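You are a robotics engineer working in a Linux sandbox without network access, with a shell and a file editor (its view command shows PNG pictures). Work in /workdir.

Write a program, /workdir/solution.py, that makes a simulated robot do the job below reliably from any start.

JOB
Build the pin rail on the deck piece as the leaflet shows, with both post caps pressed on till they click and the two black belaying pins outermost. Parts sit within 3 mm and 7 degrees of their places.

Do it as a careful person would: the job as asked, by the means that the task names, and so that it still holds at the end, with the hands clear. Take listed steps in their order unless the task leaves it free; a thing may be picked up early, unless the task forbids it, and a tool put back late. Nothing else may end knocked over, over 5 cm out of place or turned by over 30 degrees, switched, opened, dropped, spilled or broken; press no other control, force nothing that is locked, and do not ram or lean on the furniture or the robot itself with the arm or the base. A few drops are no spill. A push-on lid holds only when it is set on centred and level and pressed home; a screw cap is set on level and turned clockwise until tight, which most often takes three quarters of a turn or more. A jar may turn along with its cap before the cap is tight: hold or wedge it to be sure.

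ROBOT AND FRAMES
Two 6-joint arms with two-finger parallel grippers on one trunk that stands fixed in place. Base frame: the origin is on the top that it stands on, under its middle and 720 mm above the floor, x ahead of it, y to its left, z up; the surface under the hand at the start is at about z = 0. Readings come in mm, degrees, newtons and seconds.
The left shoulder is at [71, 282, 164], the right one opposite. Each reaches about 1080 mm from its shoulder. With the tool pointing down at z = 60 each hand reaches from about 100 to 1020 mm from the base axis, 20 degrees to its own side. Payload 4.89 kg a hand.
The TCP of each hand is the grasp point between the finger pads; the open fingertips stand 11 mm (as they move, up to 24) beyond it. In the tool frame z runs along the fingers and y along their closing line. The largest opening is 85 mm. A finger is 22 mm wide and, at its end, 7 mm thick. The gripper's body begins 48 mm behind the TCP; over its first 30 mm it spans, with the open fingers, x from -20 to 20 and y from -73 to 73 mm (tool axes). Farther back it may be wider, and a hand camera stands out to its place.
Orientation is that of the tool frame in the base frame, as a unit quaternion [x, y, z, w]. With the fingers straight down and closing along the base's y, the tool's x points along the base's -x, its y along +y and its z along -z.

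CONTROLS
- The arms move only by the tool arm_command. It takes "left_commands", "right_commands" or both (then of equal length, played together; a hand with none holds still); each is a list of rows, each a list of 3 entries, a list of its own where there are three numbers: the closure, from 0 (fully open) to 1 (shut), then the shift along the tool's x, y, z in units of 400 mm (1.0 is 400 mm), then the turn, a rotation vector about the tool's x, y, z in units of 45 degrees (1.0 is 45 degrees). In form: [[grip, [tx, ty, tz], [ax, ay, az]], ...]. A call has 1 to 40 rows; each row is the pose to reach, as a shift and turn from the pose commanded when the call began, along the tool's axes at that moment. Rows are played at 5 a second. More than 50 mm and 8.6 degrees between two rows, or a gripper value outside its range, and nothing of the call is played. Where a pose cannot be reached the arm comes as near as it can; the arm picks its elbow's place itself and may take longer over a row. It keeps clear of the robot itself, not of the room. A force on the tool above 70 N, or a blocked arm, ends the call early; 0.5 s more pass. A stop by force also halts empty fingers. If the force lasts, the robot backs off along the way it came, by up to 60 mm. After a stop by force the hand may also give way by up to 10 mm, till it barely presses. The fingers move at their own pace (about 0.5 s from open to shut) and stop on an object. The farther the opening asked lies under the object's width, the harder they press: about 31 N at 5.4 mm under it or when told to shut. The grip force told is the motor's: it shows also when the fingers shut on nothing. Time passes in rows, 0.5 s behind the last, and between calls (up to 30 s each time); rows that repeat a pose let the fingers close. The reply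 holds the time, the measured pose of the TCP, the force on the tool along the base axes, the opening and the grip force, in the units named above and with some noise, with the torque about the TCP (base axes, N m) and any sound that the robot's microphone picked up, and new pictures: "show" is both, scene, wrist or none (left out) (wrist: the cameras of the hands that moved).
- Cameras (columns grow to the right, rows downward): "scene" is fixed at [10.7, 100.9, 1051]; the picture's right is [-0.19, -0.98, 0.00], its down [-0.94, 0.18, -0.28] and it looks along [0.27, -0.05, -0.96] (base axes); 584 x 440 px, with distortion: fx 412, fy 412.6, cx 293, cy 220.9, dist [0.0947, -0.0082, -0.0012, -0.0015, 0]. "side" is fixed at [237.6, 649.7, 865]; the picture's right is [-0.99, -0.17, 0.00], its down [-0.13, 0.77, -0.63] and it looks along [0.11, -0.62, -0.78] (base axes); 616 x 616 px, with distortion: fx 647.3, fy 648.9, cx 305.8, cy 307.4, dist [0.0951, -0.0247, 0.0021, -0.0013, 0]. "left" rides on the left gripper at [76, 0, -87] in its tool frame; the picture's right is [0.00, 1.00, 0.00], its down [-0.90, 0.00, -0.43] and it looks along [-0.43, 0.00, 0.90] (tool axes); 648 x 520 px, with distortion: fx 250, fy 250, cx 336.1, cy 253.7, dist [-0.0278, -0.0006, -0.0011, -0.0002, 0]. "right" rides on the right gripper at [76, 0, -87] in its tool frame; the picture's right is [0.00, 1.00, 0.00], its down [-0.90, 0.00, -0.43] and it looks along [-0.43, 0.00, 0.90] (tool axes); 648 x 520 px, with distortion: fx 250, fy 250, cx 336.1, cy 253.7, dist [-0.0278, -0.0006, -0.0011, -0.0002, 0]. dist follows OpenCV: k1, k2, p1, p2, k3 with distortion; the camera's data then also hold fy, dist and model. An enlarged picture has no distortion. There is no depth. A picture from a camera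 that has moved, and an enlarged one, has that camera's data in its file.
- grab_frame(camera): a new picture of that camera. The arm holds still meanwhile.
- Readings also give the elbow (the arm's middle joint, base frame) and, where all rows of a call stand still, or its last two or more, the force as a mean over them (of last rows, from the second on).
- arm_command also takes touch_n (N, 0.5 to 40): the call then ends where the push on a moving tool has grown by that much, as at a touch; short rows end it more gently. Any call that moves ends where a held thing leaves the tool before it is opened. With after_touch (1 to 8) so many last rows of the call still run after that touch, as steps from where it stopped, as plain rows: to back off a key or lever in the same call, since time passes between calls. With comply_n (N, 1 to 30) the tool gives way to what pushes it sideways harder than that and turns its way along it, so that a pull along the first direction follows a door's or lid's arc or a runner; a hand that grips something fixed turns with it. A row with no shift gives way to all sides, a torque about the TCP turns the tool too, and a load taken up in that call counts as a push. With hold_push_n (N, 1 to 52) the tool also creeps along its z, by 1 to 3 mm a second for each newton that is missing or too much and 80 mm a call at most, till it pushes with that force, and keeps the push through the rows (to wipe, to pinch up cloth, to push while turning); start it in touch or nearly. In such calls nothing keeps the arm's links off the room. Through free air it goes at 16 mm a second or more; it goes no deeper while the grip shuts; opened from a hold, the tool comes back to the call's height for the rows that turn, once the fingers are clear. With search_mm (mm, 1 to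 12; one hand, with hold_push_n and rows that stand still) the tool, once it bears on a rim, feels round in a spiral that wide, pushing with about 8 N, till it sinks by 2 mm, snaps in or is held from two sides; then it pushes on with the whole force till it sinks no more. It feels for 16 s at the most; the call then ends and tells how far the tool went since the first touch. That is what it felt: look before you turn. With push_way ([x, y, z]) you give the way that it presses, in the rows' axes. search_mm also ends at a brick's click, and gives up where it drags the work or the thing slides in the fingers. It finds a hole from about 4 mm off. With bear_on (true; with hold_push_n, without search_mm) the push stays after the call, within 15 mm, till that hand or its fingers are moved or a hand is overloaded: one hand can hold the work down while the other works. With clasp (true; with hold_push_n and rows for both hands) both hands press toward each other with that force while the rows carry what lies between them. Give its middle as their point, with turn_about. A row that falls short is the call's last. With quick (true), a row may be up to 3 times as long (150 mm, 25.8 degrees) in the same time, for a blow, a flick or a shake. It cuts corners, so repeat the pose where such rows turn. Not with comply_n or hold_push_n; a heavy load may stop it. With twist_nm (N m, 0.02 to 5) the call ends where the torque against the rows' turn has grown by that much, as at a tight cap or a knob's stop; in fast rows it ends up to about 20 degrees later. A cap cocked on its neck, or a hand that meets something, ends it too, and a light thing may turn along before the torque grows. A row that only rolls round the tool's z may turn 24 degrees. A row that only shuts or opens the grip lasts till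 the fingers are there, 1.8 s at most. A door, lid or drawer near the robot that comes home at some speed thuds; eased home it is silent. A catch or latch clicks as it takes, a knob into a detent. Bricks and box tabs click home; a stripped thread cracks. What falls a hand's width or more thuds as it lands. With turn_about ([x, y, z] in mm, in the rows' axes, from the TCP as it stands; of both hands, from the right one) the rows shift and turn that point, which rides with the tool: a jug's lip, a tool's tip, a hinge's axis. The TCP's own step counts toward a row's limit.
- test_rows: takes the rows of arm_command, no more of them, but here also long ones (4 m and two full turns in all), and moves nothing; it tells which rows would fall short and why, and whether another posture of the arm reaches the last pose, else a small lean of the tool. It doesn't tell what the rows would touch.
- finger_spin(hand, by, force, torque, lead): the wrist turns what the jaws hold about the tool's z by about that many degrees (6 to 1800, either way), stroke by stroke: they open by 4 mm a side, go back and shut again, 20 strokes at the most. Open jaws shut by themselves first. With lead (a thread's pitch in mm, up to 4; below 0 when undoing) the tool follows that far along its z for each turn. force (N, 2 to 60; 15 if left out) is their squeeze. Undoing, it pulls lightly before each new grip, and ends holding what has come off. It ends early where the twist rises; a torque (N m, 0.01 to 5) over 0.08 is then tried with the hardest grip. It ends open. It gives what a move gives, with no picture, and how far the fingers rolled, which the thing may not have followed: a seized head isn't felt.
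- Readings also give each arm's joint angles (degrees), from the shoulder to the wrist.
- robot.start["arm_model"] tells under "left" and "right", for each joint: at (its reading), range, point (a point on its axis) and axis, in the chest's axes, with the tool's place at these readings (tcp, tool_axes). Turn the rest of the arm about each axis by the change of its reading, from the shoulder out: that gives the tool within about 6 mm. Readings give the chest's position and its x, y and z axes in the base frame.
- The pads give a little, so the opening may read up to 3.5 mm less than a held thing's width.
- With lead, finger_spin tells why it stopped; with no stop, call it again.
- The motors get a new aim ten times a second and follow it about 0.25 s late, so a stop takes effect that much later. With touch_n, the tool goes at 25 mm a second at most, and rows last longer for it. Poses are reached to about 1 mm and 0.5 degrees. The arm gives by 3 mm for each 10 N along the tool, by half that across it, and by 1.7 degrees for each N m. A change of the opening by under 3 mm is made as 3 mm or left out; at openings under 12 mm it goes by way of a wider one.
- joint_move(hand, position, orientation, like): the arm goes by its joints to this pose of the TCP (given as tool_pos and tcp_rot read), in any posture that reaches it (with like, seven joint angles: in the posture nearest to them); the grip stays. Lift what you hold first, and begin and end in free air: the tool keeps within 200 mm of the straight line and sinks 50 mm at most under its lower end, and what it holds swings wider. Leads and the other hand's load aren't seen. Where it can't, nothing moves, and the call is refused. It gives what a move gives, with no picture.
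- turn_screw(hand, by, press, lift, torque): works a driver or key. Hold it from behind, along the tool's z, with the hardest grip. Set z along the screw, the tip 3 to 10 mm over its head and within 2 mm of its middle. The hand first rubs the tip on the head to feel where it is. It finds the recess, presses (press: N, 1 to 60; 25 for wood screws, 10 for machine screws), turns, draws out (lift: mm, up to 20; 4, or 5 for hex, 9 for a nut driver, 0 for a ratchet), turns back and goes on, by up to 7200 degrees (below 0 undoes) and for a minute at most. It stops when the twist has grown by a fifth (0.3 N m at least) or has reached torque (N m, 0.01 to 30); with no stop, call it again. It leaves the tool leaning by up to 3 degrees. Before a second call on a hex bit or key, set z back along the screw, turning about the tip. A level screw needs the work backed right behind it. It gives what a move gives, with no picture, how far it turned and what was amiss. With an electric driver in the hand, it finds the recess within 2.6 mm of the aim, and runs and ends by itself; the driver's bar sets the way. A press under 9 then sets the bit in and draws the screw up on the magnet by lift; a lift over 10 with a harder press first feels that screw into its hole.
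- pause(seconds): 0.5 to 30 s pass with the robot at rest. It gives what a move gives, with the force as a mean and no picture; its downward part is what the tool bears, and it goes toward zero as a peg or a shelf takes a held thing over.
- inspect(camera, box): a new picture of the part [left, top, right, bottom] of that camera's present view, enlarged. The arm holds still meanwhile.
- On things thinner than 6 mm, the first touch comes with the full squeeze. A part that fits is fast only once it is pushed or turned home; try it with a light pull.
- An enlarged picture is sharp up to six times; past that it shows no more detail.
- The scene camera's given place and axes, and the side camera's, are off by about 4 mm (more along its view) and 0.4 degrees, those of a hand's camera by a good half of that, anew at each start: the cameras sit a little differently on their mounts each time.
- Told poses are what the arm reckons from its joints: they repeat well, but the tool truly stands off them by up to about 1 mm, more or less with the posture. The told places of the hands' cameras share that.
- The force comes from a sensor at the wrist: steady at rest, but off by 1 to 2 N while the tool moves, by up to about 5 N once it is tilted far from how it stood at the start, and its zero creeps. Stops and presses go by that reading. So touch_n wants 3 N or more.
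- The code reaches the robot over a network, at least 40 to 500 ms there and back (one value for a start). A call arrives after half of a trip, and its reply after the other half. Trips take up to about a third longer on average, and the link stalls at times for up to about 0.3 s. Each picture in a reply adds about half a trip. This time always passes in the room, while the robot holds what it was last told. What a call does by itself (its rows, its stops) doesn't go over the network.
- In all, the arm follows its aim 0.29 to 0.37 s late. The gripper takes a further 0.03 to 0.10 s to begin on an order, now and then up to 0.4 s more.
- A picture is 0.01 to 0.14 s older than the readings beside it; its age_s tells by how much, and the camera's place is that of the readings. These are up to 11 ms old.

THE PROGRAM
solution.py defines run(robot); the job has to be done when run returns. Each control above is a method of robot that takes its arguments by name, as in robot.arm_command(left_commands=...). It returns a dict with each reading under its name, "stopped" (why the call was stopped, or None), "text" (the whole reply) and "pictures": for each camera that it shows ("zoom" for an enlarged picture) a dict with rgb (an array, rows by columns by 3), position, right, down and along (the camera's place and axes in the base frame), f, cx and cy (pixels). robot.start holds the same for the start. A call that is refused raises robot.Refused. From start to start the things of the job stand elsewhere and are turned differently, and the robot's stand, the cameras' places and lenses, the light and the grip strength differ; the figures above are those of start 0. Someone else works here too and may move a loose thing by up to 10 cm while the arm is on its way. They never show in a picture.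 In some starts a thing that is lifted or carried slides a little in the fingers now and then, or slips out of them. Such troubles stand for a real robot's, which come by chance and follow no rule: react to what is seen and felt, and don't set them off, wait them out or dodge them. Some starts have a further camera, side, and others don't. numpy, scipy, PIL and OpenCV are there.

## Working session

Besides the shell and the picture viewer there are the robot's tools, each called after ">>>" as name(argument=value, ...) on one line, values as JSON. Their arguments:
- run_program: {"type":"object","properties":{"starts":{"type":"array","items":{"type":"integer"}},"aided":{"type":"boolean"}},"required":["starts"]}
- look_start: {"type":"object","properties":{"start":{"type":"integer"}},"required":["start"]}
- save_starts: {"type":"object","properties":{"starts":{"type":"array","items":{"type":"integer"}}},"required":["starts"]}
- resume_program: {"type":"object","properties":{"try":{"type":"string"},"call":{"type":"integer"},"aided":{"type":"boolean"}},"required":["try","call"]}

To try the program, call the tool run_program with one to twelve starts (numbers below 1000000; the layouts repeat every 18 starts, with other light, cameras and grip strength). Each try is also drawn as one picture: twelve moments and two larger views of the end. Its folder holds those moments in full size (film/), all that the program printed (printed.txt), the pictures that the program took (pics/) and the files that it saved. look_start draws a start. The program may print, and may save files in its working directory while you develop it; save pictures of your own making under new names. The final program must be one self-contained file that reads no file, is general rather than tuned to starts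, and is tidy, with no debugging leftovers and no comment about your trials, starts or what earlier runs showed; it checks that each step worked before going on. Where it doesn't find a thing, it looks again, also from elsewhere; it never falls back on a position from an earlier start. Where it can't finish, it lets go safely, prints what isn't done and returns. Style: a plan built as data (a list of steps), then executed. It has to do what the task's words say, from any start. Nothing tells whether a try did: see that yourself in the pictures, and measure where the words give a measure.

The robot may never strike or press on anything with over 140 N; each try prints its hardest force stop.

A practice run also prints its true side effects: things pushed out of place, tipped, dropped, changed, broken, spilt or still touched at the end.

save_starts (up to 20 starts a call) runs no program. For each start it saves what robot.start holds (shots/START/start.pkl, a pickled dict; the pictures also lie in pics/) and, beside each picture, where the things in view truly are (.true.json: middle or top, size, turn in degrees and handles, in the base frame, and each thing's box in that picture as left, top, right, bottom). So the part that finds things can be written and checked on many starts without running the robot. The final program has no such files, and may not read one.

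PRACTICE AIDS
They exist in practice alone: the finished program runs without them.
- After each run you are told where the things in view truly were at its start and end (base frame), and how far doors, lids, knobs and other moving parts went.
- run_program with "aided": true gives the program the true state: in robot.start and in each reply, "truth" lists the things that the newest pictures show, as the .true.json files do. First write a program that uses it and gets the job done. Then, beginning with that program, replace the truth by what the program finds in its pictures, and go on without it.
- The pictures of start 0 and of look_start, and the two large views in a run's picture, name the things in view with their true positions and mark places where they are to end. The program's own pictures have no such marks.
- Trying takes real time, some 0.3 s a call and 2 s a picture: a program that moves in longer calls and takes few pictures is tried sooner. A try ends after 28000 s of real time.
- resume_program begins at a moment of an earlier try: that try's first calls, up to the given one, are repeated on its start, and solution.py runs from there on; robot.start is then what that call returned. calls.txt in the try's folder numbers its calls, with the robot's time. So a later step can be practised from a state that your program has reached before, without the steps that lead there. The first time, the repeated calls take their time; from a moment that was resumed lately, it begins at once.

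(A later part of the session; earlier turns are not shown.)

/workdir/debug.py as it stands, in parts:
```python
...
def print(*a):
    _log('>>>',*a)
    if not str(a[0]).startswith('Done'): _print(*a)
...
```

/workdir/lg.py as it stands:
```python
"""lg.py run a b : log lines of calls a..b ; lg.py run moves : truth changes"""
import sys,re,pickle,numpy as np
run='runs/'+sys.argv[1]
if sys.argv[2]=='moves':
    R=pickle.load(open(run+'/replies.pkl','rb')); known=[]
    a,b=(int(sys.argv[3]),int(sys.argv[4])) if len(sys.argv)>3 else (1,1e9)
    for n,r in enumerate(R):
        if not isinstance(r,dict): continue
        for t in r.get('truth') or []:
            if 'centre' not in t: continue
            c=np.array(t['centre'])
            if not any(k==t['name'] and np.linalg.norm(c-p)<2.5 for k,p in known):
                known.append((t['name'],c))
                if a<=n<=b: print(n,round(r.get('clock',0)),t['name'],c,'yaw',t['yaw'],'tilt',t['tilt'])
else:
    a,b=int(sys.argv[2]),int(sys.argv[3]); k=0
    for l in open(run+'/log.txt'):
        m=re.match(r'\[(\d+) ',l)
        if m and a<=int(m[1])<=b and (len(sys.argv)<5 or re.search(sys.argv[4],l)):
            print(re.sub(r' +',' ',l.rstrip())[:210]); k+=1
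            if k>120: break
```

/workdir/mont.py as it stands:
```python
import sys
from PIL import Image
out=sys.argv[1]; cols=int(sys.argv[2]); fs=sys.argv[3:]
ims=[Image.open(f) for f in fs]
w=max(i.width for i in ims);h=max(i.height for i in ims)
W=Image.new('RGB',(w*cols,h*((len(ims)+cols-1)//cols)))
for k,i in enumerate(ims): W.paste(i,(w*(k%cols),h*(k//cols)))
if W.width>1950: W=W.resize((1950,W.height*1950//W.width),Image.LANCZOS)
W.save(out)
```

>>> run_program(starts=[0,1,3,5,6,7,15,17], aided=true)

```text
start 0: the program ran to its end; ended at 730 s after 439 calls; force stops 0; side effects: none; picture: runs/018_start0/film.png
truly, at the start (base frame, mm): bitt post middle [390.0, 175.0, 60.0], turned -90.0 degrees; bitt post middle [390.0, 230.0, 60.0], turned -90.0 degrees; pin rail middle [199.0, 226.0, 13.0], turned -105.0 degrees; iron belaying pin middle [395.0, -230.0, 40.0], turned -90.0 degrees; wooden belaying pin middle [395.0, -175.0, 40.0], turned -90.0 degrees; wooden belaying pin middle [330.0, -175.0, 40.0], turned -90.0 degrees; wooden belaying pin middle [330.0, -230.0, 40.0], turned -90.0 degrees; wooden belaying pin middle [265.0, -230.0, 40.0], turned -90.0 degrees; iron belaying pin middle [265.0, -175.0, 40.0], turned -90.0 degrees; post cap middle [313.0, 272.0, 12.0], turned -152.0 degrees; post cap middle [450.0, 243.0, 21.0], turned 130.0 degrees; pin rail leaflet middle [593.0, 20.0, 133.0], turned -90.0 degrees; deck piece middle [330.0, 0.0, 22.0], turned -90.0 degrees; pin rail board middle [340.0, 0.0, 16.0], turned -90.0 degrees
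truly, at the end (base frame, mm): bitt post middle [331.0, -105.0, 71.0], turned -90.0 degrees; bitt post middle [331.0, 104.0, 71.0], turned -90.0 degrees; pin rail middle [332.0, -1.0, 107.0], turned -90.0 degrees; iron belaying pin middle [331.0, -71.0, 113.0], turned -151.0 degrees; wooden belaying pin middle [331.0, -43.0, 113.0], turned -29.0 degrees; wooden belaying pin middle [332.0, 13.0, 113.0], turned 150.0 degrees; wooden belaying pin middle [332.0, -15.0, 113.0], turned -150.0 degrees; wooden belaying pin middle [332.0, 41.0, 113.0], turned -30.0 degrees; iron belaying pin middle [332.0, 69.0, 113.0], turned -150.0 degrees; post cap middle [331.0, 104.0, 126.0], turned 118.0 degrees; post cap middle [331.0, -104.0, 126.0], turned 127.0 degrees
Trouble with 'lay the rail': the rail is not to be seen where it was
The pin rail is built.

start 1: the program ran to its end; ended at 696 s after 366 calls; force stops 0; side effects: none; picture: runs/018_start1/film.png
truly, at the start (base frame, mm): bitt post middle [390.0, 125.0, 60.0], turned -90.0 degrees; bitt post middle [390.0, 180.0, 60.0], turned -90.0 degrees; pin rail middle [243.0, -50.0, 16.0], turned -90.0 degrees; iron belaying pin middle [395.0, -280.0, 40.0], turned -90.0 degrees; wooden belaying pin middle [395.0, -225.0, 40.0], turned -90.0 degrees; wooden belaying pin middle [330.0, -225.0, 40.0], turned -90.0 degrees; wooden belaying pin middle [330.0, -280.0, 40.0], turned -90.0 degrees; wooden belaying pin middle [265.0, -280.0, 40.0], turned -90.0 degrees; iron belaying pin middle [265.0, -225.0, 40.0], turned -90.0 degrees; post cap middle [432.0, 176.0, 21.0], turned 145.0 degrees; post cap middle [256.0, 125.0, 21.0], turned 5.0 degrees; pin rail leaflet middle [593.0, -31.0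, 133.0], turned -87.0 degrees; deck piece middle [330.0, -50.0, 22.0], turned -90.0 degrees; pin rail board middle [340.0, -50.0, 16.0], turned -90.0 degrees
truly, at the end (base frame, mm): bitt post middle [330.0, -154.0, 71.0], turned -90.0 degrees; bitt post middle [330.0, 54.0, 71.0], turned -90.0 degrees; pin rail middle [330.0, -50.0, 107.0], turned 90.0 degrees; iron belaying pin middle [330.0, -120.0, 113.0], turned -13.0 degrees; wooden belaying pin middle [330.0, -92.0, 113.0], turned -30.0 degrees; wooden belaying pin middle [330.0, -8.0, 113.0], turned -90.0 degrees; wooden belaying pin middle [330.0, -64.0, 113.0], turned -30.0 degrees; wooden belaying pin middle [330.0, -36.0, 113.0], turned -30.0 degrees; iron belaying pin middle [330.0, 20.0, 113.0], turned -150.0 degrees; post cap middle [330.0, -154.0, 126.0], turned 148.0 degrees; post cap middle [330.0, 54.0, 126.0], turned 7.0 degrees; pin rail leaflet middle [593.0, -31.0, 133.0], turned -87.0 degrees
The pin rail is built.

start 3: the program ran to its end; ended at 1153 s after 622 calls; force stops 0; side effects: none; picture: runs/018_start3/film.png
truly, at the start (base frame, mm): bitt post middle [290.0, 175.0, 60.0], turned -90.0 degrees; bitt post middle [290.0, 230.0, 60.0], turned -90.0 degrees; pin rail middle [141.0, 90.0, 16.0], turned 88.0 degrees; iron belaying pin middle [295.0, -230.0, 40.0], turned -90.0 degrees; wooden belaying pin middle [295.0, -175.0, 40.0], turned -90.0 degrees; wooden belaying pin middle [230.0, -175.0, 40.0], turned -90.0 degrees; wooden belaying pin middle [230.0, -230.0, 40.0], turned -90.0 degrees; wooden belaying pin middle [165.0, -230.0, 40.0], turned -90.0 degrees; iron belaying pin middle [165.0, -175.0, 40.0], turned -90.0 degrees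; post cap middle [225.0, 190.0, 21.0], turned 137.0 degrees; post cap middle [251.0, 274.0, 12.0], turned -141.0 degrees; pin rail leaflet middle [531.0, -27.0, 133.0], turned -91.0 degrees; deck piece middle [230.0, 0.0, 22.0], turned -90.0 degrees; pin rail board middle [240.0, 0.0, 16.0], turned -90.0 degrees
truly, at the end (base frame, mm): bitt post middle [230.0, -104.0, 71.0], turned -90.0 degrees; bitt post middle [230.0, 104.0, 71.0], turned -90.0 degrees; pin rail middle [230.0, -1.0, 107.0], turned 90.0 degrees; iron belaying pin middle [230.0, 69.0, 113.0], turned -29.0 degrees; wooden belaying pin middle [230.0, -43.0, 113.0], turned -30.0 degrees; wooden belaying pin middle [230.0, -14.0, 113.0], turned 115.0 degrees; wooden belaying pin middle [230.0, 13.0, 113.0], turned -154.0 degrees; wooden belaying pin middle [230.0, 41.0, 113.0], turned -30.0 degrees; iron belaying pin middle [230.0, -71.0, 113.0], turned -30.0 degrees; post cap middle [230.0, 104.0, 126.0], turned -61.0 degrees; post cap middle [230.0, -104.0, 126.0], turned -54.0 degrees; pin rail leaflet middle [531.0, -27.0, 133.0], turned -91.0 degrees
Trouble with 'set the right cap': the cap slipped out of the fingers
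Trouble with 'set the right cap': the cap slipped out of the fingers
Trouble with 'set the right cap': the hand has no room for the cap as it is held
Trouble with 'set the left cap': the cap slipped out of the fingers
The pin rail is built.

start 5: the program ran to its end; ended at 975 s after 481 calls; force stops 0; side effects: none; picture: runs/018_start5/film.png
truly, at the start (base frame, mm): bitt post middle [390.0, 125.0, 60.0], turned -90.0 degrees; bitt post middle [390.0, 180.0, 60.0], turned -90.0 degrees; pin rail middle [211.0, -44.0, 16.0], turned 117.0 degrees; iron belaying pin middle [395.0, -280.0, 40.0], turned -90.0 degrees; wooden belaying pin middle [395.0, -225.0, 40.0], turned -90.0 degrees; wooden belaying pin middle [330.0, -225.0, 40.0], turned -90.0 degrees; wooden belaying pin middle [330.0, -280.0, 40.0], turned -90.0 degrees; wooden belaying pin middle [265.0, -280.0, 40.0], turned -90.0 degrees; iron belaying pin middle [265.0, -225.0, 40.0], turned -90.0 degrees; post cap middle [184.0, 201.0, 9.0], turned -102.0 degrees; post cap middle [258.0, 189.0, 21.0], turned -34.0 degrees; pin rail leaflet middle [593.0, -44.0, 133.0], turned -87.0 degrees; deck piece middle [330.0, -50.0, 22.0], turned -90.0 degrees; pin rail board middle [340.0, -50.0, 16.0], turned -90.0 degrees
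truly, at the end (base frame, mm): bitt post middle [330.0, -154.0, 71.0], turned -90.0 degrees; bitt post middle [330.0, 55.0, 71.0], turned -90.0 degrees; pin rail middle [330.0, -49.0, 107.0], turned -90.0 degrees; iron belaying pin middle [330.0, -119.0, 113.0], turned -30.0 degrees; wooden belaying pin middle [329.0, -91.0, 113.0], turned -30.0 degrees; wooden belaying pin middle [330.0, -8.0, 113.0], turned -90.0 degrees; wooden belaying pin middle [330.0, -63.0, 113.0], turned -30.0 degrees; wooden belaying pin middle [330.0, -35.0, 113.0], turned -30.0 degrees; iron belaying pin middle [330.0, 21.0, 113.0], turned -30.0 degrees; post cap middle [330.0, 55.0, 126.0], turned -176.0 degrees; post cap middle [330.0, -154.0, 126.0], turned -35.0 degrees; pin rail leaflet middle [593.0, -44.0, 133.0], turned -87.0 degrees
Trouble with 'set the left cap': the cap was not between the fingers
The pin rail is built.

start 6: the program ran to its end; ended at 824 s after 404 calls; force stops 0; side effects: none; picture: runs/018_start6/film.png
truly, at the start (base frame, mm): bitt post middle [390.0, 175.0, 60.0], turned -90.0 degrees; bitt post middle [390.0, 230.0, 60.0], turned -90.0 degrees; pin rail middle [306.0, -268.0, 13.0], turned 180.0 degrees; iron belaying pin middle [395.0, -230.0, 40.0], turned -90.0 degrees; wooden belaying pin middle [395.0, -175.0, 40.0], turned -90.0 degrees; wooden belaying pin middle [330.0, -175.0, 40.0], turned -90.0 degrees; wooden belaying pin middle [330.0, -230.0, 40.0], turned -90.0 degrees; wooden belaying pin middle [265.0, -230.0, 40.0], turned -90.0 degrees; iron belaying pin middle [265.0, -175.0, 40.0], turned -90.0 degrees; post cap middle [485.0, 255.0, 10.0], turned -97.0 degrees; post cap middle [344.0,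 253.0, 21.0], turned -45.0 degrees; pin rail leaflet middle [605.0, -24.0, 133.0], turned -97.0 degrees; deck piece middle [330.0, 0.0, 22.0], turned -90.0 degrees; pin rail board middle [340.0, 0.0, 16.0], turned -90.0 degrees
truly, at the end (base frame, mm): bitt post middle [330.0, -104.0, 71.0], turned -90.0 degrees; bitt post middle [330.0, 104.0, 71.0], turned -90.0 degrees; pin rail middle [330.0, 0.0, 107.0], turned -90.0 degrees; iron belaying pin middle [330.0, -70.0, 113.0], turned -150.0 degrees; wooden belaying pin middle [330.0, -42.0, 113.0], turned -150.0 degrees; wooden belaying pin middle [330.0, 42.0, 113.0], turned -90.0 degrees; wooden belaying pin middle [330.0, -15.0, 113.0], turned -31.0 degrees; wooden belaying pin middle [330.0, 14.0, 113.0], turned -29.0 degrees; iron belaying pin middle [330.0, 70.0, 113.0], turned -150.0 degrees; post cap middle [330.0, 104.0, 126.0], turned -68.0 degrees; post cap middle [330.0, -104.0, 126.0], turned -46.0 degrees; pin rail leaflet middle [605.0, -24.0, 133.0], turned -97.0 degrees
The pin rail is built.

start 7: the program ran to its end; ended at 855 s after 458 calls; force stops 0; side effects: none; picture: runs/018_start7/film.png
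truly, at the start (base frame, mm): bitt post middle [390.0, 275.0, 60.0], turned -90.0 degrees; bitt post middle [390.0, 330.0, 60.0], turned -90.0 degrees; pin rail middle [247.0, 309.0, 16.0], turned 89.0 degrees; iron belaying pin middle [395.0, -130.0, 40.0], turned -90.0 degrees; wooden belaying pin middle [395.0, -75.0, 40.0], turned -90.0 degrees; wooden belaying pin middle [330.0, -75.0, 40.0], turned -90.0 degrees; wooden belaying pin middle [330.0, -130.0, 40.0], turned -90.0 degrees; wooden belaying pin middle [265.0, -130.0, 40.0], turned -90.0 degrees; iron belaying pin middle [265.0, -75.0, 40.0], turned -90.0 degrees; post cap middle [300.0, 275.0, 21.0], turned -90.0 degrees; post cap middle [307.0, 392.0, 9.0], turned -124.0 degrees; pin rail leaflet middle [612.0, 137.0, 133.0], turned -90.0 degrees; deck piece middle [330.0, 100.0, 22.0], turned -90.0 degrees; pin rail board middle [340.0, 100.0, 16.0], turned -90.0 degrees
truly, at the end (base frame, mm): bitt post middle [330.0, -5.0, 71.0], turned -90.0 degrees; bitt post middle [330.0, 203.0, 71.0], turned -90.0 degrees; pin rail middle [331.0, 99.0, 107.0], turned 90.0 degrees; iron belaying pin middle [331.0, 169.0, 113.0], turned -13.0 degrees; wooden belaying pin middle [331.0, 57.0, 113.0], turned -30.0 degrees; wooden belaying pin middle [331.0, 85.0, 113.0], turned -90.0 degrees; wooden belaying pin middle [331.0, 141.0, 113.0], turned -30.0 degrees; wooden belaying pin middle [331.0, 113.0, 113.0], turned -30.0 degrees; iron belaying pin middle [331.0, 29.0, 113.0], turned -30.0 degrees; post cap middle [330.0, -5.0, 126.0], turned -61.0 degrees; post cap middle [330.0, 203.0, 126.0], turned -149.0 degrees; pin rail leaflet middle [612.0, 137.0, 133.0], turned -90.0 degrees
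Trouble with 'set the left cap': the cap slipped out of the fingers
The pin rail is built.

start 15: the program ran to its end; ended at 703 s after 399 calls; force stops 0; side effects: none; picture: runs/018_start15/film.png
truly, at the start (base frame, mm): bitt post middle [340.0, 225.0, 60.0], turned -90.0 degrees; bitt post middle [340.0, 280.0, 60.0], turned -90.0 degrees; pin rail middle [177.0, 200.0, 16.0], turned -94.0 degrees; iron belaying pin middle [345.0, -180.0, 40.0], turned -90.0 degrees; wooden belaying pin middle [345.0, -125.0, 40.0], turned -90.0 degrees; wooden belaying pin middle [280.0, -125.0, 40.0], turned -90.0 degrees; wooden belaying pin middle [280.0, -180.0, 40.0], turned -90.0 degrees; wooden belaying pin middle [215.0, -180.0, 40.0], turned -90.0 degrees; iron belaying pin middle [215.0, -125.0, 40.0], turned -90.0 degrees; post cap middle [154.0, -8.0, 12.0], turned -179.0 degrees; post cap middle [246.0, 322.0, 12.0], turned 41.0 degrees; pin rail leaflet middle [545.0, 85.0, 133.0], turned -93.0 degrees; deck piece middle [280.0, 50.0, 22.0], turned -90.0 degrees; pin rail board middle [290.0, 50.0, 16.0], turned -90.0 degrees
truly, at the end (base frame, mm): bitt post middle [280.0, -55.0, 71.0], turned -90.0 degrees; bitt post middle [280.0, 153.0, 71.0], turned -90.0 degrees; pin rail middle [280.0, 49.0, 107.0], turned -90.0 degrees; iron belaying pin middle [281.0, 119.0, 113.0], turned -150.0 degrees; wooden belaying pin middle [280.0, 7.0, 113.0], turned -30.0 degrees; wooden belaying pin middle [280.0, 35.0, 113.0], turned -90.0 degrees; wooden belaying pin middle [281.0, 91.0, 113.0], turned -150.0 degrees; wooden belaying pin middle [281.0, 63.0, 113.0], turned -30.0 degrees; iron belaying pin middle [280.0, -21.0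, 113.0], turned -31.0 degrees; post cap middle [280.0, -55.0, 126.0], turned 0.0 degrees; post cap middle [280.0, 153.0, 126.0], turned 50.0 degrees
Trouble with 'set the left cap': the cap is not to be seen where it was
The pin rail is built.

start 17: the program ran to its end; ended at 1188 s after 588 calls; force stops 0; side effects: none; picture: runs/018_start17/film.png
truly, at the start (base frame, mm): bitt post middle [290.0, 225.0, 60.0], turned -90.0 degrees; bitt post middle [290.0, 280.0, 60.0], turned -90.0 degrees; pin rail middle [101.0, 43.0, 11.0], turned 89.0 degrees; iron belaying pin middle [295.0, -180.0, 40.0], turned -90.0 degrees; wooden belaying pin middle [295.0, -125.0, 40.0], turned -90.0 degrees; wooden belaying pin middle [230.0, -125.0, 40.0], turned -90.0 degrees; wooden belaying pin middle [230.0, -180.0, 40.0], turned -90.0 degrees; wooden belaying pin middle [165.0, -180.0, 40.0], turned -90.0 degrees; iron belaying pin middle [165.0, -125.0, 40.0], turned -90.0 degrees; post cap middle [249.0, 307.0, 21.0], turned -45.0 degrees; post cap middle [116.0, 216.0, 21.0], turned 102.0 degrees; pin rail leaflet middle [505.0, 73.0, 133.0], turned -92.0 degrees; deck piece middle [230.0, 50.0, 22.0], turned -90.0 degrees
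truly, at the end (base frame, mm): bitt post middle [230.0, -54.0, 71.0], turned -90.0 degrees; bitt post middle [231.0, 154.0, 71.0], turned -90.0 degrees; pin rail middle [231.0, 50.0, 107.0], turned -90.0 degrees; iron belaying pin middle [231.0, 120.0, 113.0], turned -30.0 degrees; wooden belaying pin middle [231.0, 8.0, 113.0], turned -30.0 degrees; wooden belaying pin middle [231.0, 35.0, 113.0], turned -90.0 degrees; wooden belaying pin middle [231.0, 92.0, 113.0], turned -9.0 degrees; wooden belaying pin middle [231.0, 64.0, 113.0], turned -29.0 degrees; iron belaying pin middle [231.0, -20.0, 113.0], turned -30.0 degrees; post cap middle [230.0, -54.0, 126.0], turned -23.0 degrees; post cap middle [231.0, 154.0, 126.0], turned 132.0 degrees
Trouble with 'set the right cap': the hand has no room for the cap as it is held
Trouble with 'set the left cap': the hand has no room for the cap as it is held
The pin rail is built.
```

```bash
cd /workdir && cp -r src tmp/src_v3a; for s in 0 3 5 7 15 17; do echo == $s; grep '>>> Tr' runs/018_start$s/log.txt | cut -c1-120; done; n=$(grep '>>> Tr' runs/018_start3/log.txt | head -1 | sed 's/^\[\([0-9]*\).*/\1/'); python3 lg.py 018_start3 $((n-12)) $((n+175)) 'MOVE|track|held|locate|>>>|hover|left the|thud' | cut -c1-230
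```

```text
== 0
[125 187s] >>> Trouble with 'lay the rail': the rail is not to be seen where it was
== 3
[130 235s] >>> Trouble with 'set the right cap': the cap slipped out of the fingers
[158 283s] >>> Trouble with 'set the right cap': the cap slipped out of the fingers
[199 358s] >>> Trouble with 'set the right cap': the hand has no room for the cap as it is held
[295 565s] >>> Trouble with 'set the left cap': the cap slipped out of the fingers
== 5
[221 436s] >>> Trouble with 'set the left cap': the cap was not between the fingers
== 7
[189 331s] >>> Trouble with 'set the left cap': the cap slipped out of the fingers
== 15
[159 254s] >>> Trouble with 'set the left cap': the cap is not to be seen where it was
== 17
[240 495s] >>> Trouble with 'set the right cap': the hand has no room for the cap as it is held
[351 706s] >>> Trouble with 'set the left cap': the hand has no room for the cap as it is held
[119 212s] MOVE cap 0.8s SEAT left tool [224.7 189.8 35.2] z[-0. -0. -1.] x[-1. -0.01 0. ] grip [-0. 0. 26.1] z[ 0. 0. -1.] x[-1. 0. -0.] 20 40 back [-0. 0. 1.]
[122 220s] track cap 0.2s q 0.93 fill 1.00 [224.8 190.1 21.3] err [-0.2 0.1 0.3] inhand [-0.78 0.04 86.58] [ -0.28 0.04 -57.3 ]
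[130 235s] cmd left 26 [225.0, 190.0, 136.6] F [-0.2, -0.7, -0.2] gap 0.0 stopped in row 6 (left hand): the held thing left the tool; the comman
[130 235s] >>> Trouble with 'set the right cap': the cap slipped out of the fingers
[143 258s] locate cap [219. 157. 20.] 0.9s [220.3 157. 18. ] [214.1 167.5 17.8] z[ 0.51 -0.86 0.02] x[-0.01 -0.03 -1. ] q 0.91 fill 0.91 err [ 0.3 -0. -1. ]
[149 258s] MOVE cap 1.3s SEAT left tool [251.5 269.3 28.6] z[ 0. 0.26 -0.97] x[-0.01 -0.97 -0.26] grip [-0. -5.2 28.5] z[ 0. 0.26 -0.97] x[-0. -0.97 -0.26] 20 40 back [ 0. -0. 1.]
[153 272s] track cap 0.2s q 0.96 fill 1.00 [251. 273.8 12.3] err [ 0. -0.2 0.3] inhand [18.32 -0.26 86.9 ] [-14.89 0.24 -55.33]
[158 283s] cmd left 6 [250.4, 268.5, 65.8] F [-0.7, -1.1, 0.4] gap 0.0 stopped in row 5 (left hand): the held thing left the tool; the comman
[158 283s] >>> Trouble with 'set the right cap': the cap slipped out of the fingers
[163 292s] held deck 0.4s q 0.98 fill 0.99 [229.8 -0.1 22. ] err [-0.2 -0.1 0. ] inhand [ 21.35 0.3 277.67] [ -8.16 -0.14 -56.71]
[175 312s] locate cap [247. 278. 20.] 0.8s [248. 275.2 11. ] [248. 275.2 -1.2] z[0. 0. 1.] x[ 1. -0. -0.] q 0.94 fill 0.98 err [-0. 0.2 -1. ]
[181 312s] MOVE cap 1.2s SEAT left tool [248. 270. 28.5] z[-0. 0.26 -0.97] x[0. 0.97 0.26] grip [-0. -5.2 28.5] z[ 0. 0.26 -0.97] x[0. 0.97 0.26] 20 40 back [ 0. -0. 1.]
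[184 324s] track cap 0.1s q 0.90 fill 0.97 [248.4 275. 12.2] err [ 0.4 -0. 0.2] inhand [-17.95 0.31 87.35] [ 14.95 0.02 -55.31]
[193 346s] hover 0.6s [ 236. -103.9 170.5] z[-0.26 0. -0.97] x[-0.97 0. 0.26] lean 15
[194 346s] held cap 0.4s q 0.88 fill 0.97 [ 232.5 -104.1 145. ] err [ 2.5 -0.1 -9. ] inhand [-12.13 -0.28 33.73] [ 42.66 -0.02 -38.25]
[199 358s] held2 cap 0.8s q 0.81 fill 0.93 [ 230.4 -103.7 154.2] err [0.4 0.3 0.2] inhand [-4.83 0.22 27.78] [ 29.21 -0.62 -49.28]
[199 358s] >>> Trouble with 'set the right cap': the hand has no room for the cap as it is held
[206 376s] hover 0.7s [323.8 -54.7 80.8] z[-0.17 0. -0.99] x[-0.99 0.01 0.17] lean 10
[214 395s] held deck 0.4s q 0.97 fill 1.00 [231.3 -0.1 22. ] err [ 1.3 -0.1 0. ] inhand [-108.47 -2.31 237.42] [-25.23 -9.54 -50.55]
[228 422s] locate cap [319. -54. 20.] 0.9s [320.3 -54.9 20.4] [320.2 -54.9 8.2] z[ 0. -0. 1.] x[ 1. 0. -0.] q 0.92 fill 1.00 err [ 0.3 0.1 -0.6]
[230 422s] MOVE cap 0.7s SEAT left tool [320.3 -55. 35.3] z[-0. 0. -1.] x[-1. -0. 0.] grip [-0. 0. 26.1] z[ 0. 0. -1.] x[-1. 0. -0.] 20 40 back [ 0. -0. 1.]
[233 430s] track cap 0.2s q 0.93 fill 1.00 [320.3 -54.4 21.4] err [0.3 0.6 0.4] inhand [-0.12 0.4 86.19] [ -0.21 0.3 -57.29]
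[241 447s] hover 0.5s [ 230.7 -104.8 168.2] z[-0. 0. -1.] x[-1. 0. 0.] lean 0
[242 447s] held cap 0.5s q 1.00 fill 0.99 [ 231. -104.7 153.7] err [-0. 0.3 -0.3] inhand [-0.56 -0.02 26.75] [ 0.58 0.03 -57.29]
[243 447s] hover 0.0s [ 230.6 -104.7 168.2] z[-0. 0. -1.] x[-1. 0. 0.] lean 0
[249 459s] >>> Done: set the right cap
[251 459s] MOVE cap 15.1s Place [186.4 211.6 19. ] z[ 0.71 0.71 -0. ] x[-0. -0. -1.] left tool [217.8 162. 40.5] z[-0.01 -0.03 -1. ] x[-0.51 0.86 -0.02] grip [-21.1 0. 7. ] z[1. 0. 0.] x[ 0. 0. -1.] 20 40 back 
[254 480s] track cap 0.1s q 0.98 fill 1.00 [220. 157.1 19.5] err [0. 0.1 0.5] inhand [ 8.08 -1.29 80.87] [-57.29 0.49 -0.26]
[263 504s] hover 0.8s [190.6 216.8 79.9] z[-0.01 -0. -1. ] x[-0.71 -0.71 0.01] lean 0
[279 535s] locate cap [193. 219. 20.] 0.9s [194.6 219.5 17.6] [185.9 210.9 17.5] z[0.71 0.7 0.01] x[ 0.02 -0.01 -1. ] q 0.95 fill 0.91 err [-0.4 -0.5 -1.4]
[284 535s] MOVE cap 2.1s Place [319.7 -55. 8.9] z[0. 0. 1.] x[ 1. -0. -0.] left tool [197.8 223.3 38.9] z[-0.16 -0.19 -0.97] x[-0.69 -0.68 0.25] grip [-19.5 0. 17.4] z[ 0.97 0. -0.26] x[-0.26 0. -0.97] 20 40 ba
[287 547s] track cap 0.2s q 0.86 fill 0.86 [194.6 219.9 19.2] err [-0.4 -0.1 0.2] inhand [-3.74 -1.04 81.29] [-55.3 0.51 -15. ]
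[295 565s] cmd left 26 [244.8, 151.5, 159.0] F [0.9, -0.6, -0.2] gap 0.0 heard: thud stopped in row 24 (left hand): the held thing left the tool; the comma
[295 565s] >>> Trouble with 'set the left cap': the cap slipped out of the fingers
```

```bash
cd /workdir && F='MOVE|track|held|locate|>>>|hover|left the|thud|test'; python3 lg.py 018_start17 205 241 "$F" | cut -c1-200; echo; python3 lg.py 018_start17 325 352 "$F" | cut -c1-200| tail -9; echo; python3 lg.py 018_start5 180 250 "MOVE|track|locate|>>>" | cut -c1-220;  python3 lg.py 018_start5 217 221; grep MOVE runs/018_start5/log.txt | sed 's/  */ /g' | grep Place
```

```text
[209 436s] hover 0.1s [230.8 -46.4 167.4] z[-0.03 -0.16 -0.99] x[-0.01 0.99 -0.16] lean 10
[217 452s] >>> Done: lay the rail
[218 452s] test left hand would fall short: row 8 (row 8: the arm would meet the robot's body; short by 44.0 mm and 0.0 degrees; no clear posture reaches the last pose from here; it does
[219 452s] test left hand would fall short: row 7 (row 7: the arm would meet the robot's body; short by 15.0 mm and 0.0 degrees; no clear posture reaches the last pose from here; it does
[220 452s] test left hand would fall short: row 7 (row 7: the arm would meet the robot's body; short by 16.0 mm and 0.0 degrees; no clear posture reaches the last pose from here; it does
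[222 452s] MOVE cap 1.9s SEAT left tool [254.1 307. 37.8] z[-0.25 0. -0.97] x[-0.97 -0. 0.25] grip [ 5.2 0. 28.5] z[-0.26 0. -0.97] x[-0.97 0. 0.26] 20 40 back [ 0. -0. 1.]
[225 463s] track cap 0.2s q 0.90 fill 0.92 [249.7 306.9 21.5] err [ 0.7 -0.1 0.5] inhand [-17.34 -0.66 87.71] [ 14.6 0.34 -55.4 ]
[234 484s] hover 0.5s [236.4 -54.8 171.7] z[-0.27 -0. -0.96] x[-0.96 -0. 0.27] lean 16
[235 484s] held cap 0.4s q 0.88 fill 1.00 [232.3 -55. 148.7] err [ 2.3 -0. -6.3] inhand [-10.6 0. 32.25] [ 40.39 0.21 -40.64]
[240 495s] held2 cap 0.8s q 0.73 fill 0.93 [231.2 -55.1 154.6] err [ 1.2 -0.1 -0.4] inhand [-5.58 -0.08 28.7 ] [ 29.5 0.12 -49.12]
[240 495s] >>> Trouble with 'set the right cap': the hand has no room for the cap as it is held

[331 669s] >>> Done: set the right cap
[332 669s] test left hand would fall short: row 6 (row 6: the arm would meet the robot's body; short by 23.0 mm and 0.0 degrees; no clear posture reaches the last pose from here; it does
[334 669s] MOVE cap 1.3s SEAT left tool [121. 213.5 37.8] z[-0.22 0.12 -0.97] x[-0.85 0.46 0.25] grip [ 4.5 -2.6 28.5] z[-0.22 0.13 -0.97] x[-0.84 0.48 0.26] 20 40 back [-0. -0. 1.]
[337 678s] track cap 0.2s q 0.97 fill 0.99 [116.5 215.7 21.5] err [ 0.5 -0.3 0.5] inhand [-18.97 -1.1 88.64] [ 15.31 0.03 -55.21]
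[345 695s] hover 0.5s [236.7 152.5 169.8] z[-0.26 -0. -0.97] x[-0.97 0.01 0.26] lean 15
[346 695s] held cap 0.4s q 0.93 fill 1.00 [232.9 152.3 148.2] err [ 2.9 0.3 -4.8] inhand [-9.93 -0.17 31.04] [ 39.99 0.69 -41.02]
[351 706s] held2 cap 0.7s q 0.78 fill 0.92 [231.7 152.1 153.9] err [1.7 0.1 0.9] inhand [-4.57 -0.39 27.82] [ 27.24 0.85 -50.4 ]
[351 706s] >>> Trouble with 'set the left cap': the hand has no room for the cap as it is held

[183 358s] track cap 0.2s q 0.92 fill 1.00 [255.9 169.7 18.2] err [ 0.9 -0.3 0.2] inhand [18.55 -1.24 76.56] [ 55.25 1.07 -15.15]
[210 416s] locate cap [421. -55. 20.] 0.9s [422.3 -55.2 21. ] [422.3 -55.1 8.8] z[-0. -0.01 1. ] x[1. 0.02 0. ] q 0.90 fill 0.96 err [-0.7 -0.2 -0. ]
[212 416s] MOVE cap 0.6s SEAT right tool [422.2 -55.2 35.2] z[ 0. 0.01 -1. ] x[-1. -0.02 -0. ] grip [-0. 0. 26.1] z[ 0. 0. -1.] x[-1. 0. -0.] 20 40 back [ 0. -0.01 1. ]
[215 423s] track cap 0.2s q 0.91 fill 1.00 [422.7 -55. 21.3] err [-0.3 -0. 0.3] inhand [ 0.21 0.07 86.01] [ -0.49 0.09 -57.29]
[221 436s] >>> Trouble with 'set the left cap': the cap was not between the fingers
[235 464s] locate cap [405. -0. 20.] 0.8s [404.1 1.6 21. ] [403.3 1.6 8.8] z[0.06 0. 1. ] x[ 1. -0. -0.06] q 0.90 fill 0.97 err [ 0.1 -0.4 -0. ]
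[237 464s] MOVE cap 0.8s SEAT right tool [405. 1.7 35.7] z[-0.06 -0. -1. ] x[-1. 0. 0.06] grip [-0. 0. 26.1] z[ 0. 0. -1.] x[-1. 0. -0.] 20 40 back [0. 0. 1.]
[240 474s] track cap 0.3s q 0.96 fill 0.99 [403.7 1.7 21.5] err [-0.3 -0.3 0.5] inhand [-3.43 -0.19 86.23] [ 1.18 0.29 -57.28]
[217 429s] cmd right 11 {'touch_n': 5} [422.9, -55.0, 41.2] F [-0.3, 1.1, -0.5] gap 40.5
[218 430s] cmd right 4 {'touch_n': 4} [422.9, -54.9, 35.0] F [-0.6, 1.2, -0.2] gap 40.5
[219 432s] cmd right 3 [422.9, -54.9, 35.0] F [-0.7, 0.9, 0.0] gap 0.0
[220 434s] cmd right 3 [422.9, -55.0, 35.0] F [-0.3, 1.2, 0.2] gap 40.0
[221 436s] cmd right 6 [422.0, -55.4, 80.3] F [-0.7, 0.5, -0.9] gap 40.0
[221 436s] >>> Trouble with 'set the left cap': the cap was not between the fingers
[148 278s] MOVE cap 7.4s Place [267.3 170. 18.9] z[-1. 0. 0.] x[-0. -0. -1.] left tool [189.2 200. 31.3] z[-0.01 -0. -1. ] x[-0.96 0.27 0. ] grip [-19.5 0. 1.8] z[ 0.97 -0. 0.26] x[-0.26 0. 0.97] 20 40 back [0. 0. 1.]
[179 347s] MOVE cap 2.1s Place [419.8 -50.2 8.9] z[0. 0. 1.] x[ 1. -0. -0.] right tool [245.3 170.2 36.2] z[ 0.5 0.01 -0.87] x[-0.87 -0.02 -0.5 ] grip [-19.5 0. 17.4] z[ 0.97 -0. -0.26] x[ 0.26 -0. 0.97] 20 40 back [-0. 0.01 1. ]
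```

```bash
cd /workdir && python3 - <<'E'
import pickle
for r,ns in (('018_start3',(194,199)),('018_start17',(235,240,346,351))):
    R=pickle.load(open(f'runs/{r}/replies.pkl','rb'))
    for n in ns: print(r,n,[(t['centre'],t['tilt']) for t in R[n]['truth'] if t['name']=='post cap' and t['centre'][2]>140])
E
python3 mont.py tmp/m.jpg 3 runs/018_start3/o*_194_held.jpg runs/018_start3/o*_19[49]_held2.jpg runs/018_start17/o*_235_held.jpg runs/018_start17/o*_2{35,40}_held2.jpg
```

```text
018_start3 194 [([230.0, -104.0, 154.0], 0)]
018_start3 199 [([230.0, -104.0, 154.0], 0)]
018_start17 235 [([230.0, -55.0, 155.0], 1)]
018_start17 240 [([230.0, -55.0, 155.0], 1)]
018_start17 346 [([230.0, 152.0, 153.0], 0)]
018_start17 351 [([230.0, 152.0, 153.0], 0)]
```

View /workdir/tmp/m.jpg

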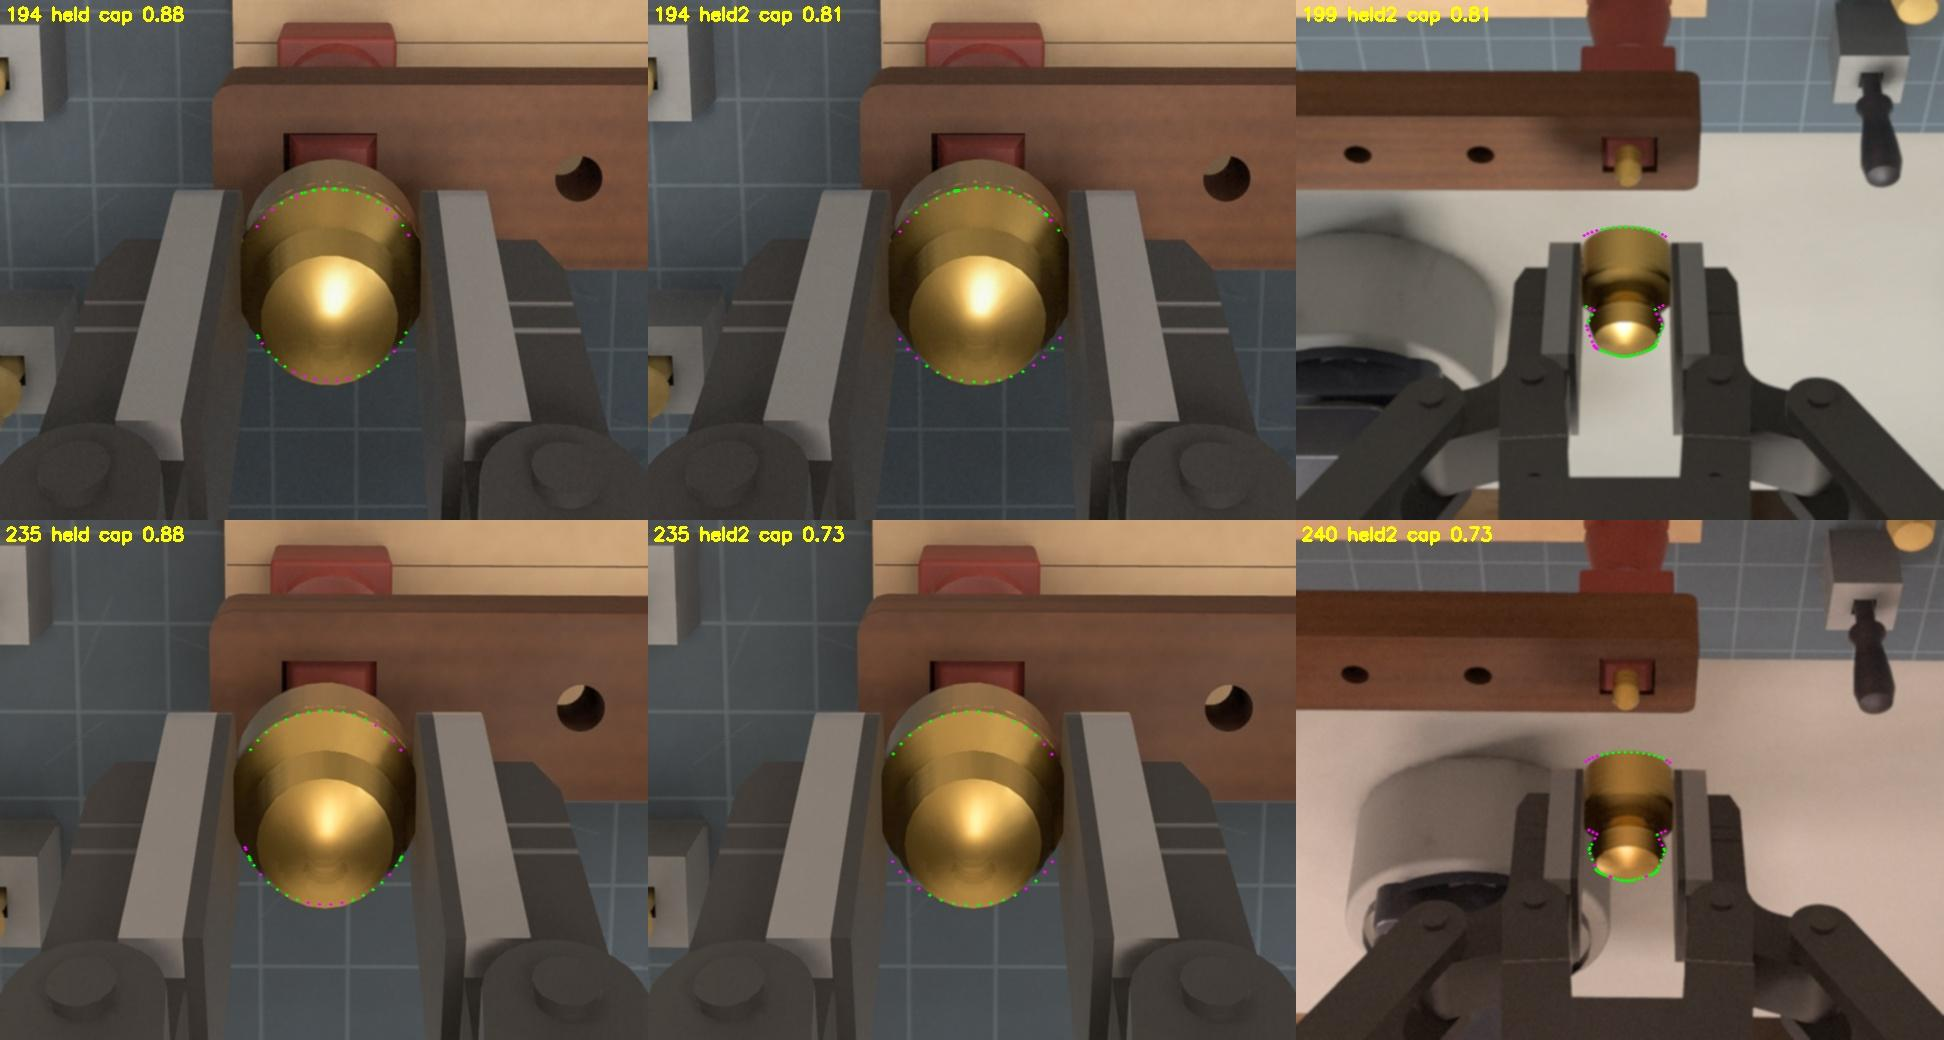

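```bash
cd /workdir && for k in cap post rail; do grep -h "] held2\? $k" runs/018_start*/log.txt | sed 's/  */ /g; s/\[ /[/g' | awk '{$2="";$5="";$8="";$9="";$10="";$11="";$12=""; print}' | cut -c1-130; done | sed 's/  */ /g' | head -70; grep -h "misfit measure .* pin" runs/018_start*/log.txt | sed 's/.*pin//' | tr '\n' ' ' | sed 's/  */ /g'
```

```text
[204 held cap q 0.93 err [1. 0.8 0.2] inhand [0.55 0.06 26.27] [0.02 -0.17 -57.3 ]
[226 held cap q 0.98 ] err [-0.3 0.7 -0. ] inhand [0.64 0.06 26.68] [0.87 0.02 -57.29]
[138 held cap q 0.91 err [0.2 -0.2 0.6] inhand [0.32 0.02 25.85] [0.24 -0.09 -57.3 ]
[160 held cap q 0.96 err [0.7 0.1 0.4] inhand [0.37 -0.01 26.04] [0.43 0.08 -57.29]
[135 held cap q 0.93 err [0.2 -0.4 0.1] inhand [0.96 -0.01 26.28] [0.02 -0.19 -57.3 ]
[185 held cap q 0.98 err [0.9 0. -0.1] inhand [-0.82 0.02 26.3 ] [0.31 -0.08 -57.29]
[235 held cap q 0.88 err [2.3 -0. -6.3] inhand [-10.6 0. 32.25] [40.39 0.21 -40.64]
[240 held2 cap q 0.73 err [1.2 -0.1 -0.4] inhand [-5.58 -0.08 28.7 ] [29.5 0.12 -49.12]
[277 held cap q 0.83 ] err [-7.3 0.3 12. ] inhand [-1.29 0.69 17.45] [38.19 0.5 -42.71]
[282 held2 cap q 0.70 err [2.4 1. 1.1] inhand [-7.63 1.36 30.49] [22.3 0.98 -52.77]
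[289 held cap q 0.68 err [-1.2 0.4 8.6] inhand [2.29 0.6 24.58] [10.77 3.87 -56.14]
[297 held2 cap q 0.75 err [0.9 0.1 -0.3] inhand [-1.79 -0.55 32.07] [4.88 7.48 -56.6 ]
[303 held cap q 0.79 err [0.9 -0.2 0.9] inhand [-1.15 -1.35 31.12] [4.74 10.13 -56.19]
[308 held2 cap q 0.94 ] err [1.5 -0.2 0. ] inhand [-0.92 -1.85 31.88] [0.73 11.88 -56.05]
[315 held cap q 0.95 err [0.5 0.3 0.9] inhand [-0.86 -1.98 31.9 ] [0.5 12.5 -55.91]
[319 held2 cap q 0.95 err [0.7 0.3 0.6] inhand [-1.1 -2.02 32.2 ] [0.73 12.74 -55.86]
[346 held cap q 0.93 err [2.9 0.3 -4.8] inhand [-9.93 -0.17 31.04] [39.99 0.69 -41.02]
[351 held2 cap q 0.78 err [1.7 0.1 0.9] inhand [-4.57 -0.39 27.82] [27.24 0.85 -50.4 ]
[388 held cap q 0.96 err [1.2 0.5 0.9] inhand [0.24 0.02 26.66] [0.63 -0.09 -57.29]
[194 held cap q 0.88 ] err [2.5 -0.1 -9. ] inhand [-12.13 -0.28 33.73] [42.66 -0.02 -38.25]
[199 held2 cap q 0.81 err [0.4 0.3 0.2] inhand [-4.83 0.22 27.78] [29.21 -0.62 -49.28]
[242 held cap q 1.00 err [-0. 0.3 -0.3] inhand [-0.56 -0.02 26.75] [0.58 0.03 -57.29]
[323 held cap q 0.93 err [-0.1 0.3 0.6] inhand [6.84 -0.04 29.64] [0.19 0.32 -57.29]
[137 held cap q 0.98 err [0.5 -0.1 0.2] inhand [-0.03 -0.07 25.78] [-0.05 0.51 -57.29]
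[249 held cap q 0.98 err [0.6 0.4 -0.4] inhand [-0.19 0.02 27.18] [1.73 -0.35 -57.27]
[144 held cap q 0.93 ] err [-1.1 -0.6 0. ] inhand [-0.05 -0.05 26.13] [0.25 0.04 -57.3 ]
[196 held cap q 0.93 ] err [-0.4 -0.5 0. ] inhand [0.2 -0.02 26.23] [-0.19 0.01 -57.3 ]
[135 held cap q 0.96 err [-0.4 -0.9 -0.6] inhand [-0.29 -0.1 26.58] [-0.04 0.45 -57.29]
[254 held cap q 0.96 err [0.1 -0.7 0.6] inhand [-0.3 -0.05 27. ] [0.08 0.21 -57.3 ]
[86 held post q 0.98 err [0.9 0.1 0.1] inhand [0.27 0.69 80.2 ] [-0.24 -0.48 -57.29]
[109 held post q 0.98 err [0.4 0.3 -0.7] inhand [-0.24 -0.21 80.67] [-0.33 0.22 -57.29]
[70 held post q 0.93 err [0.8 0.2 -0.2] inhand [-0.05 -0.52 80.45] [-0.23 0.42 -57.29]
[91 held post q 0.95 err [1.1 0.3 -0.2] inhand [-0.21 0.57 80.32] [-0.34 -0.44 -57.29]
[65 held post q 0.96 ] err [1. -0.7 -0. ] inhand [-0.12 0.89 80.05] [-0.42 -0.68 -57.29]
[87 held post q 0.94 err [1.5 -1.1 -0.6] inhand [-0.12 0.27 80.33] [-0.59 -0.19 -57.29]
[65 held post q 0.96 err [1.1 -0.5 0.5] inhand [-0.37 0.55 80.84] [0.47 -0.44 -57.29]
[86 held post q 0.97 err [1.5 -0. 0.1] inhand [-0.21 0.16 80.78] [-0.16 -0.15 -57.3 ]
[64 held post q 0.96 err [0.6 0.6 -0.6] inhand [-0.39 -0.2 80.29] [-0.26 0.14 -57.3 ]
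[87 held post q 0.94 err [0.4 0.3 -0.5] inhand [0.39 -0.08 80.86] [-0.04 0.06 -57.3 ]
[67 held post q 0.95 err [0.8 -0. -0.4] inhand [0.15 -0.2 80.43] [-0.23 0.18 -57.3 ]
[90 held post q 0.96 err [0.7 0. 0.1] inhand [0.51 0.66 80.49] [-0.36 -0.5 -57.29]
[69 held post q 0.99 err [0.1 -0.5 -1.1] inhand [0.11 0.12 80.84] [-0.54 -0.11 -57.29]
[91 held post q 0.98 err [0.6 -0.6 -0.2] inhand [-0.01 0.37 80.38] [-0.56 -0.31 -57.29]
[63 held post q 0.92 err [0.5 -0.3 -0.3] inhand [-0.52 0.78 81.12] [-0.28 -0.63 -57.29]
[87 held post q 0.97 err [0. -1.1 -0.1] inhand [-0.08 0.11 80.31] [-0.62 -0.11 -57.29]
[155 held rail q 0.99 ] err [-0.3 0.1 0. ] inhand [0.13 0.12 21.19] [50.38 -0.63 -27.28]
[161 held2 rail q 0.99 err [-0.3 0.3 -0.1] inhand [-0.02 0.03 21.34] [50.43 -0.62 -27.2 ]
[168 held rail q 0.98 err [0.4 -0.5 0.2] inhand [-0. 0.05 21.18] [50.88 -0.33 -26.34]
[176 held2 rail q 1.00 err [0.4 -0.6 0.3] inhand [0.04 0.05 21.07] [50.88 -0.35 -26.34]
[114 held rail q 0.99 err [0.1 0.2 0.4] inhand [0.07 0.08 18.26] [57.3 -0.02 -0.01]
[110 held rail q 0.97 err [-0. -0.7 0.7] inhand [-1.04 0.12 19.56] [57.3 0.02 0.08]
[153 held rail q 0.55 err [0.9 92.1 -5.4] inhand [7.49 0.51 24.51] [-57.27 -0.04 1.8 ]
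[158 held2 rail q 0.64 err [0.9 56.3 0.2] inhand [43.34 0.19 19.17] [-57.3 -0.17 0.08]
[167 held rail q 0.73 err [0.2 -55.8 1.4] inhand [43.29 0.11 18.75] [-57.29 -0.24 -0.35]
[172 held2 rail q 0.58 ] err [0.4 -27. 0. ] inhand [73.09 0.41 20.01] [-57.29 -0.32 0.14]
[184 held rail q 0.68 err [-0. -27.9 -4.3] inhand [69.72 0.15 7.38] [-56.57 -0.07 9.08]
[190 held2 rail q 0.67 err [0.1 -27.9 -4.3] inhand [69.71 0.25 7.32] [-56.51 -0.08 9.48]
[197 held rail q 0.90 err [0.6 -0.9 -0.9] inhand [97.1 0.27 3.84] [-56.59 -0.08 8.96]
[204 held2 rail q 0.99 err [0.6 -0.6 -0.2] inhand [97.31 0.26 3.08] [-56.55 -0.06 9.2 ]
[110 held rail q 0.99 err [-0.7 0.1 0.3] inhand [-0.71 0.03 18.99] [-57.3 0.01 -0.19]
[115 held rail q 0.98 err [-0.4 0.4 0.5] inhand [0.77 0.14 18.53] [-57.3 0.19 0.1 ]
[118 held rail q 1.00 err [-0.6 -0.4 -0.1] inhand [17.6 -0.03 24.65] [57.29 -0.11 -0.28]
[110 held rail q 0.98 err [-0.3 0.4 0.1] inhand [-55.37 0.1 18.78] [-57.3 0.15 -0.25]
 [0.48 0.7 ] q 0.92 [0.38 0.53] q 1.00 [0.6 0.54] q 1.00 [0.29 0.46] q 1.00 [0.89 0.35] q 1.00 [0.15 0.22] q 0.93 [0.65 0.4 ] q 0.96 [0.93 0.39] q 1.00 [0.87 0.25] q 0.95 [0.52 0.31] q 1.00 [0.48 0.2 ] q 1.00 [ 0.14 -0.18] q 0.90 [ 0.95 -0.19] q 0.86 [0.53 0.4 ] q 1.00 [1.2 0.68] q 0.93 [0.34 0.33] q 1.00 [0.7 0.54] q 0.86 [0.43 0.19] q 0.79 [0.76 0.09] q 0.90 [0.22 0.15] q 0.98 [0.61 0.19] q 1.00 [0.3 0.02] q 1.00 [0.8 0.24] q 1.00 [0.37 0.23] q 0.94 [0.39 0.2 ] q 0.89 [0.34 0.17] q 1.00 [0.33 0.2 ] q 1.00 [0.43 1.16] q 0.96 [0.23 0.31] q 0.98 [0.16 0.21] q 0.95 [0.38 1. ] q 0.82 [0.21 0.06] q 1.00 [0.14 0.14] q 0.98 [ 0.25 -0.06] q 0.97 [0.13 0.11] q 0.95 [ 0.3 -0.15] q 0.95 [ 0.51 -0.05] q 0.93 [0.43 0.64] q 1.00 [ 0.84 -0. ] q 1.00 [0.45 0.1 ] q 1.00 [0.39 0.16] q 1.00 [0.7 0.33] q 0.86 [ 0.55 -0.33] q 0.86 [ 0.65 -0.19] q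 0.98 [ 0.7 -0.42] q 1.00 [ 0.62 -0.3 ] q 1.00 [ 0.25 -0.32] q 1.00 [ 0.71 -0.02] q 0.85 
```

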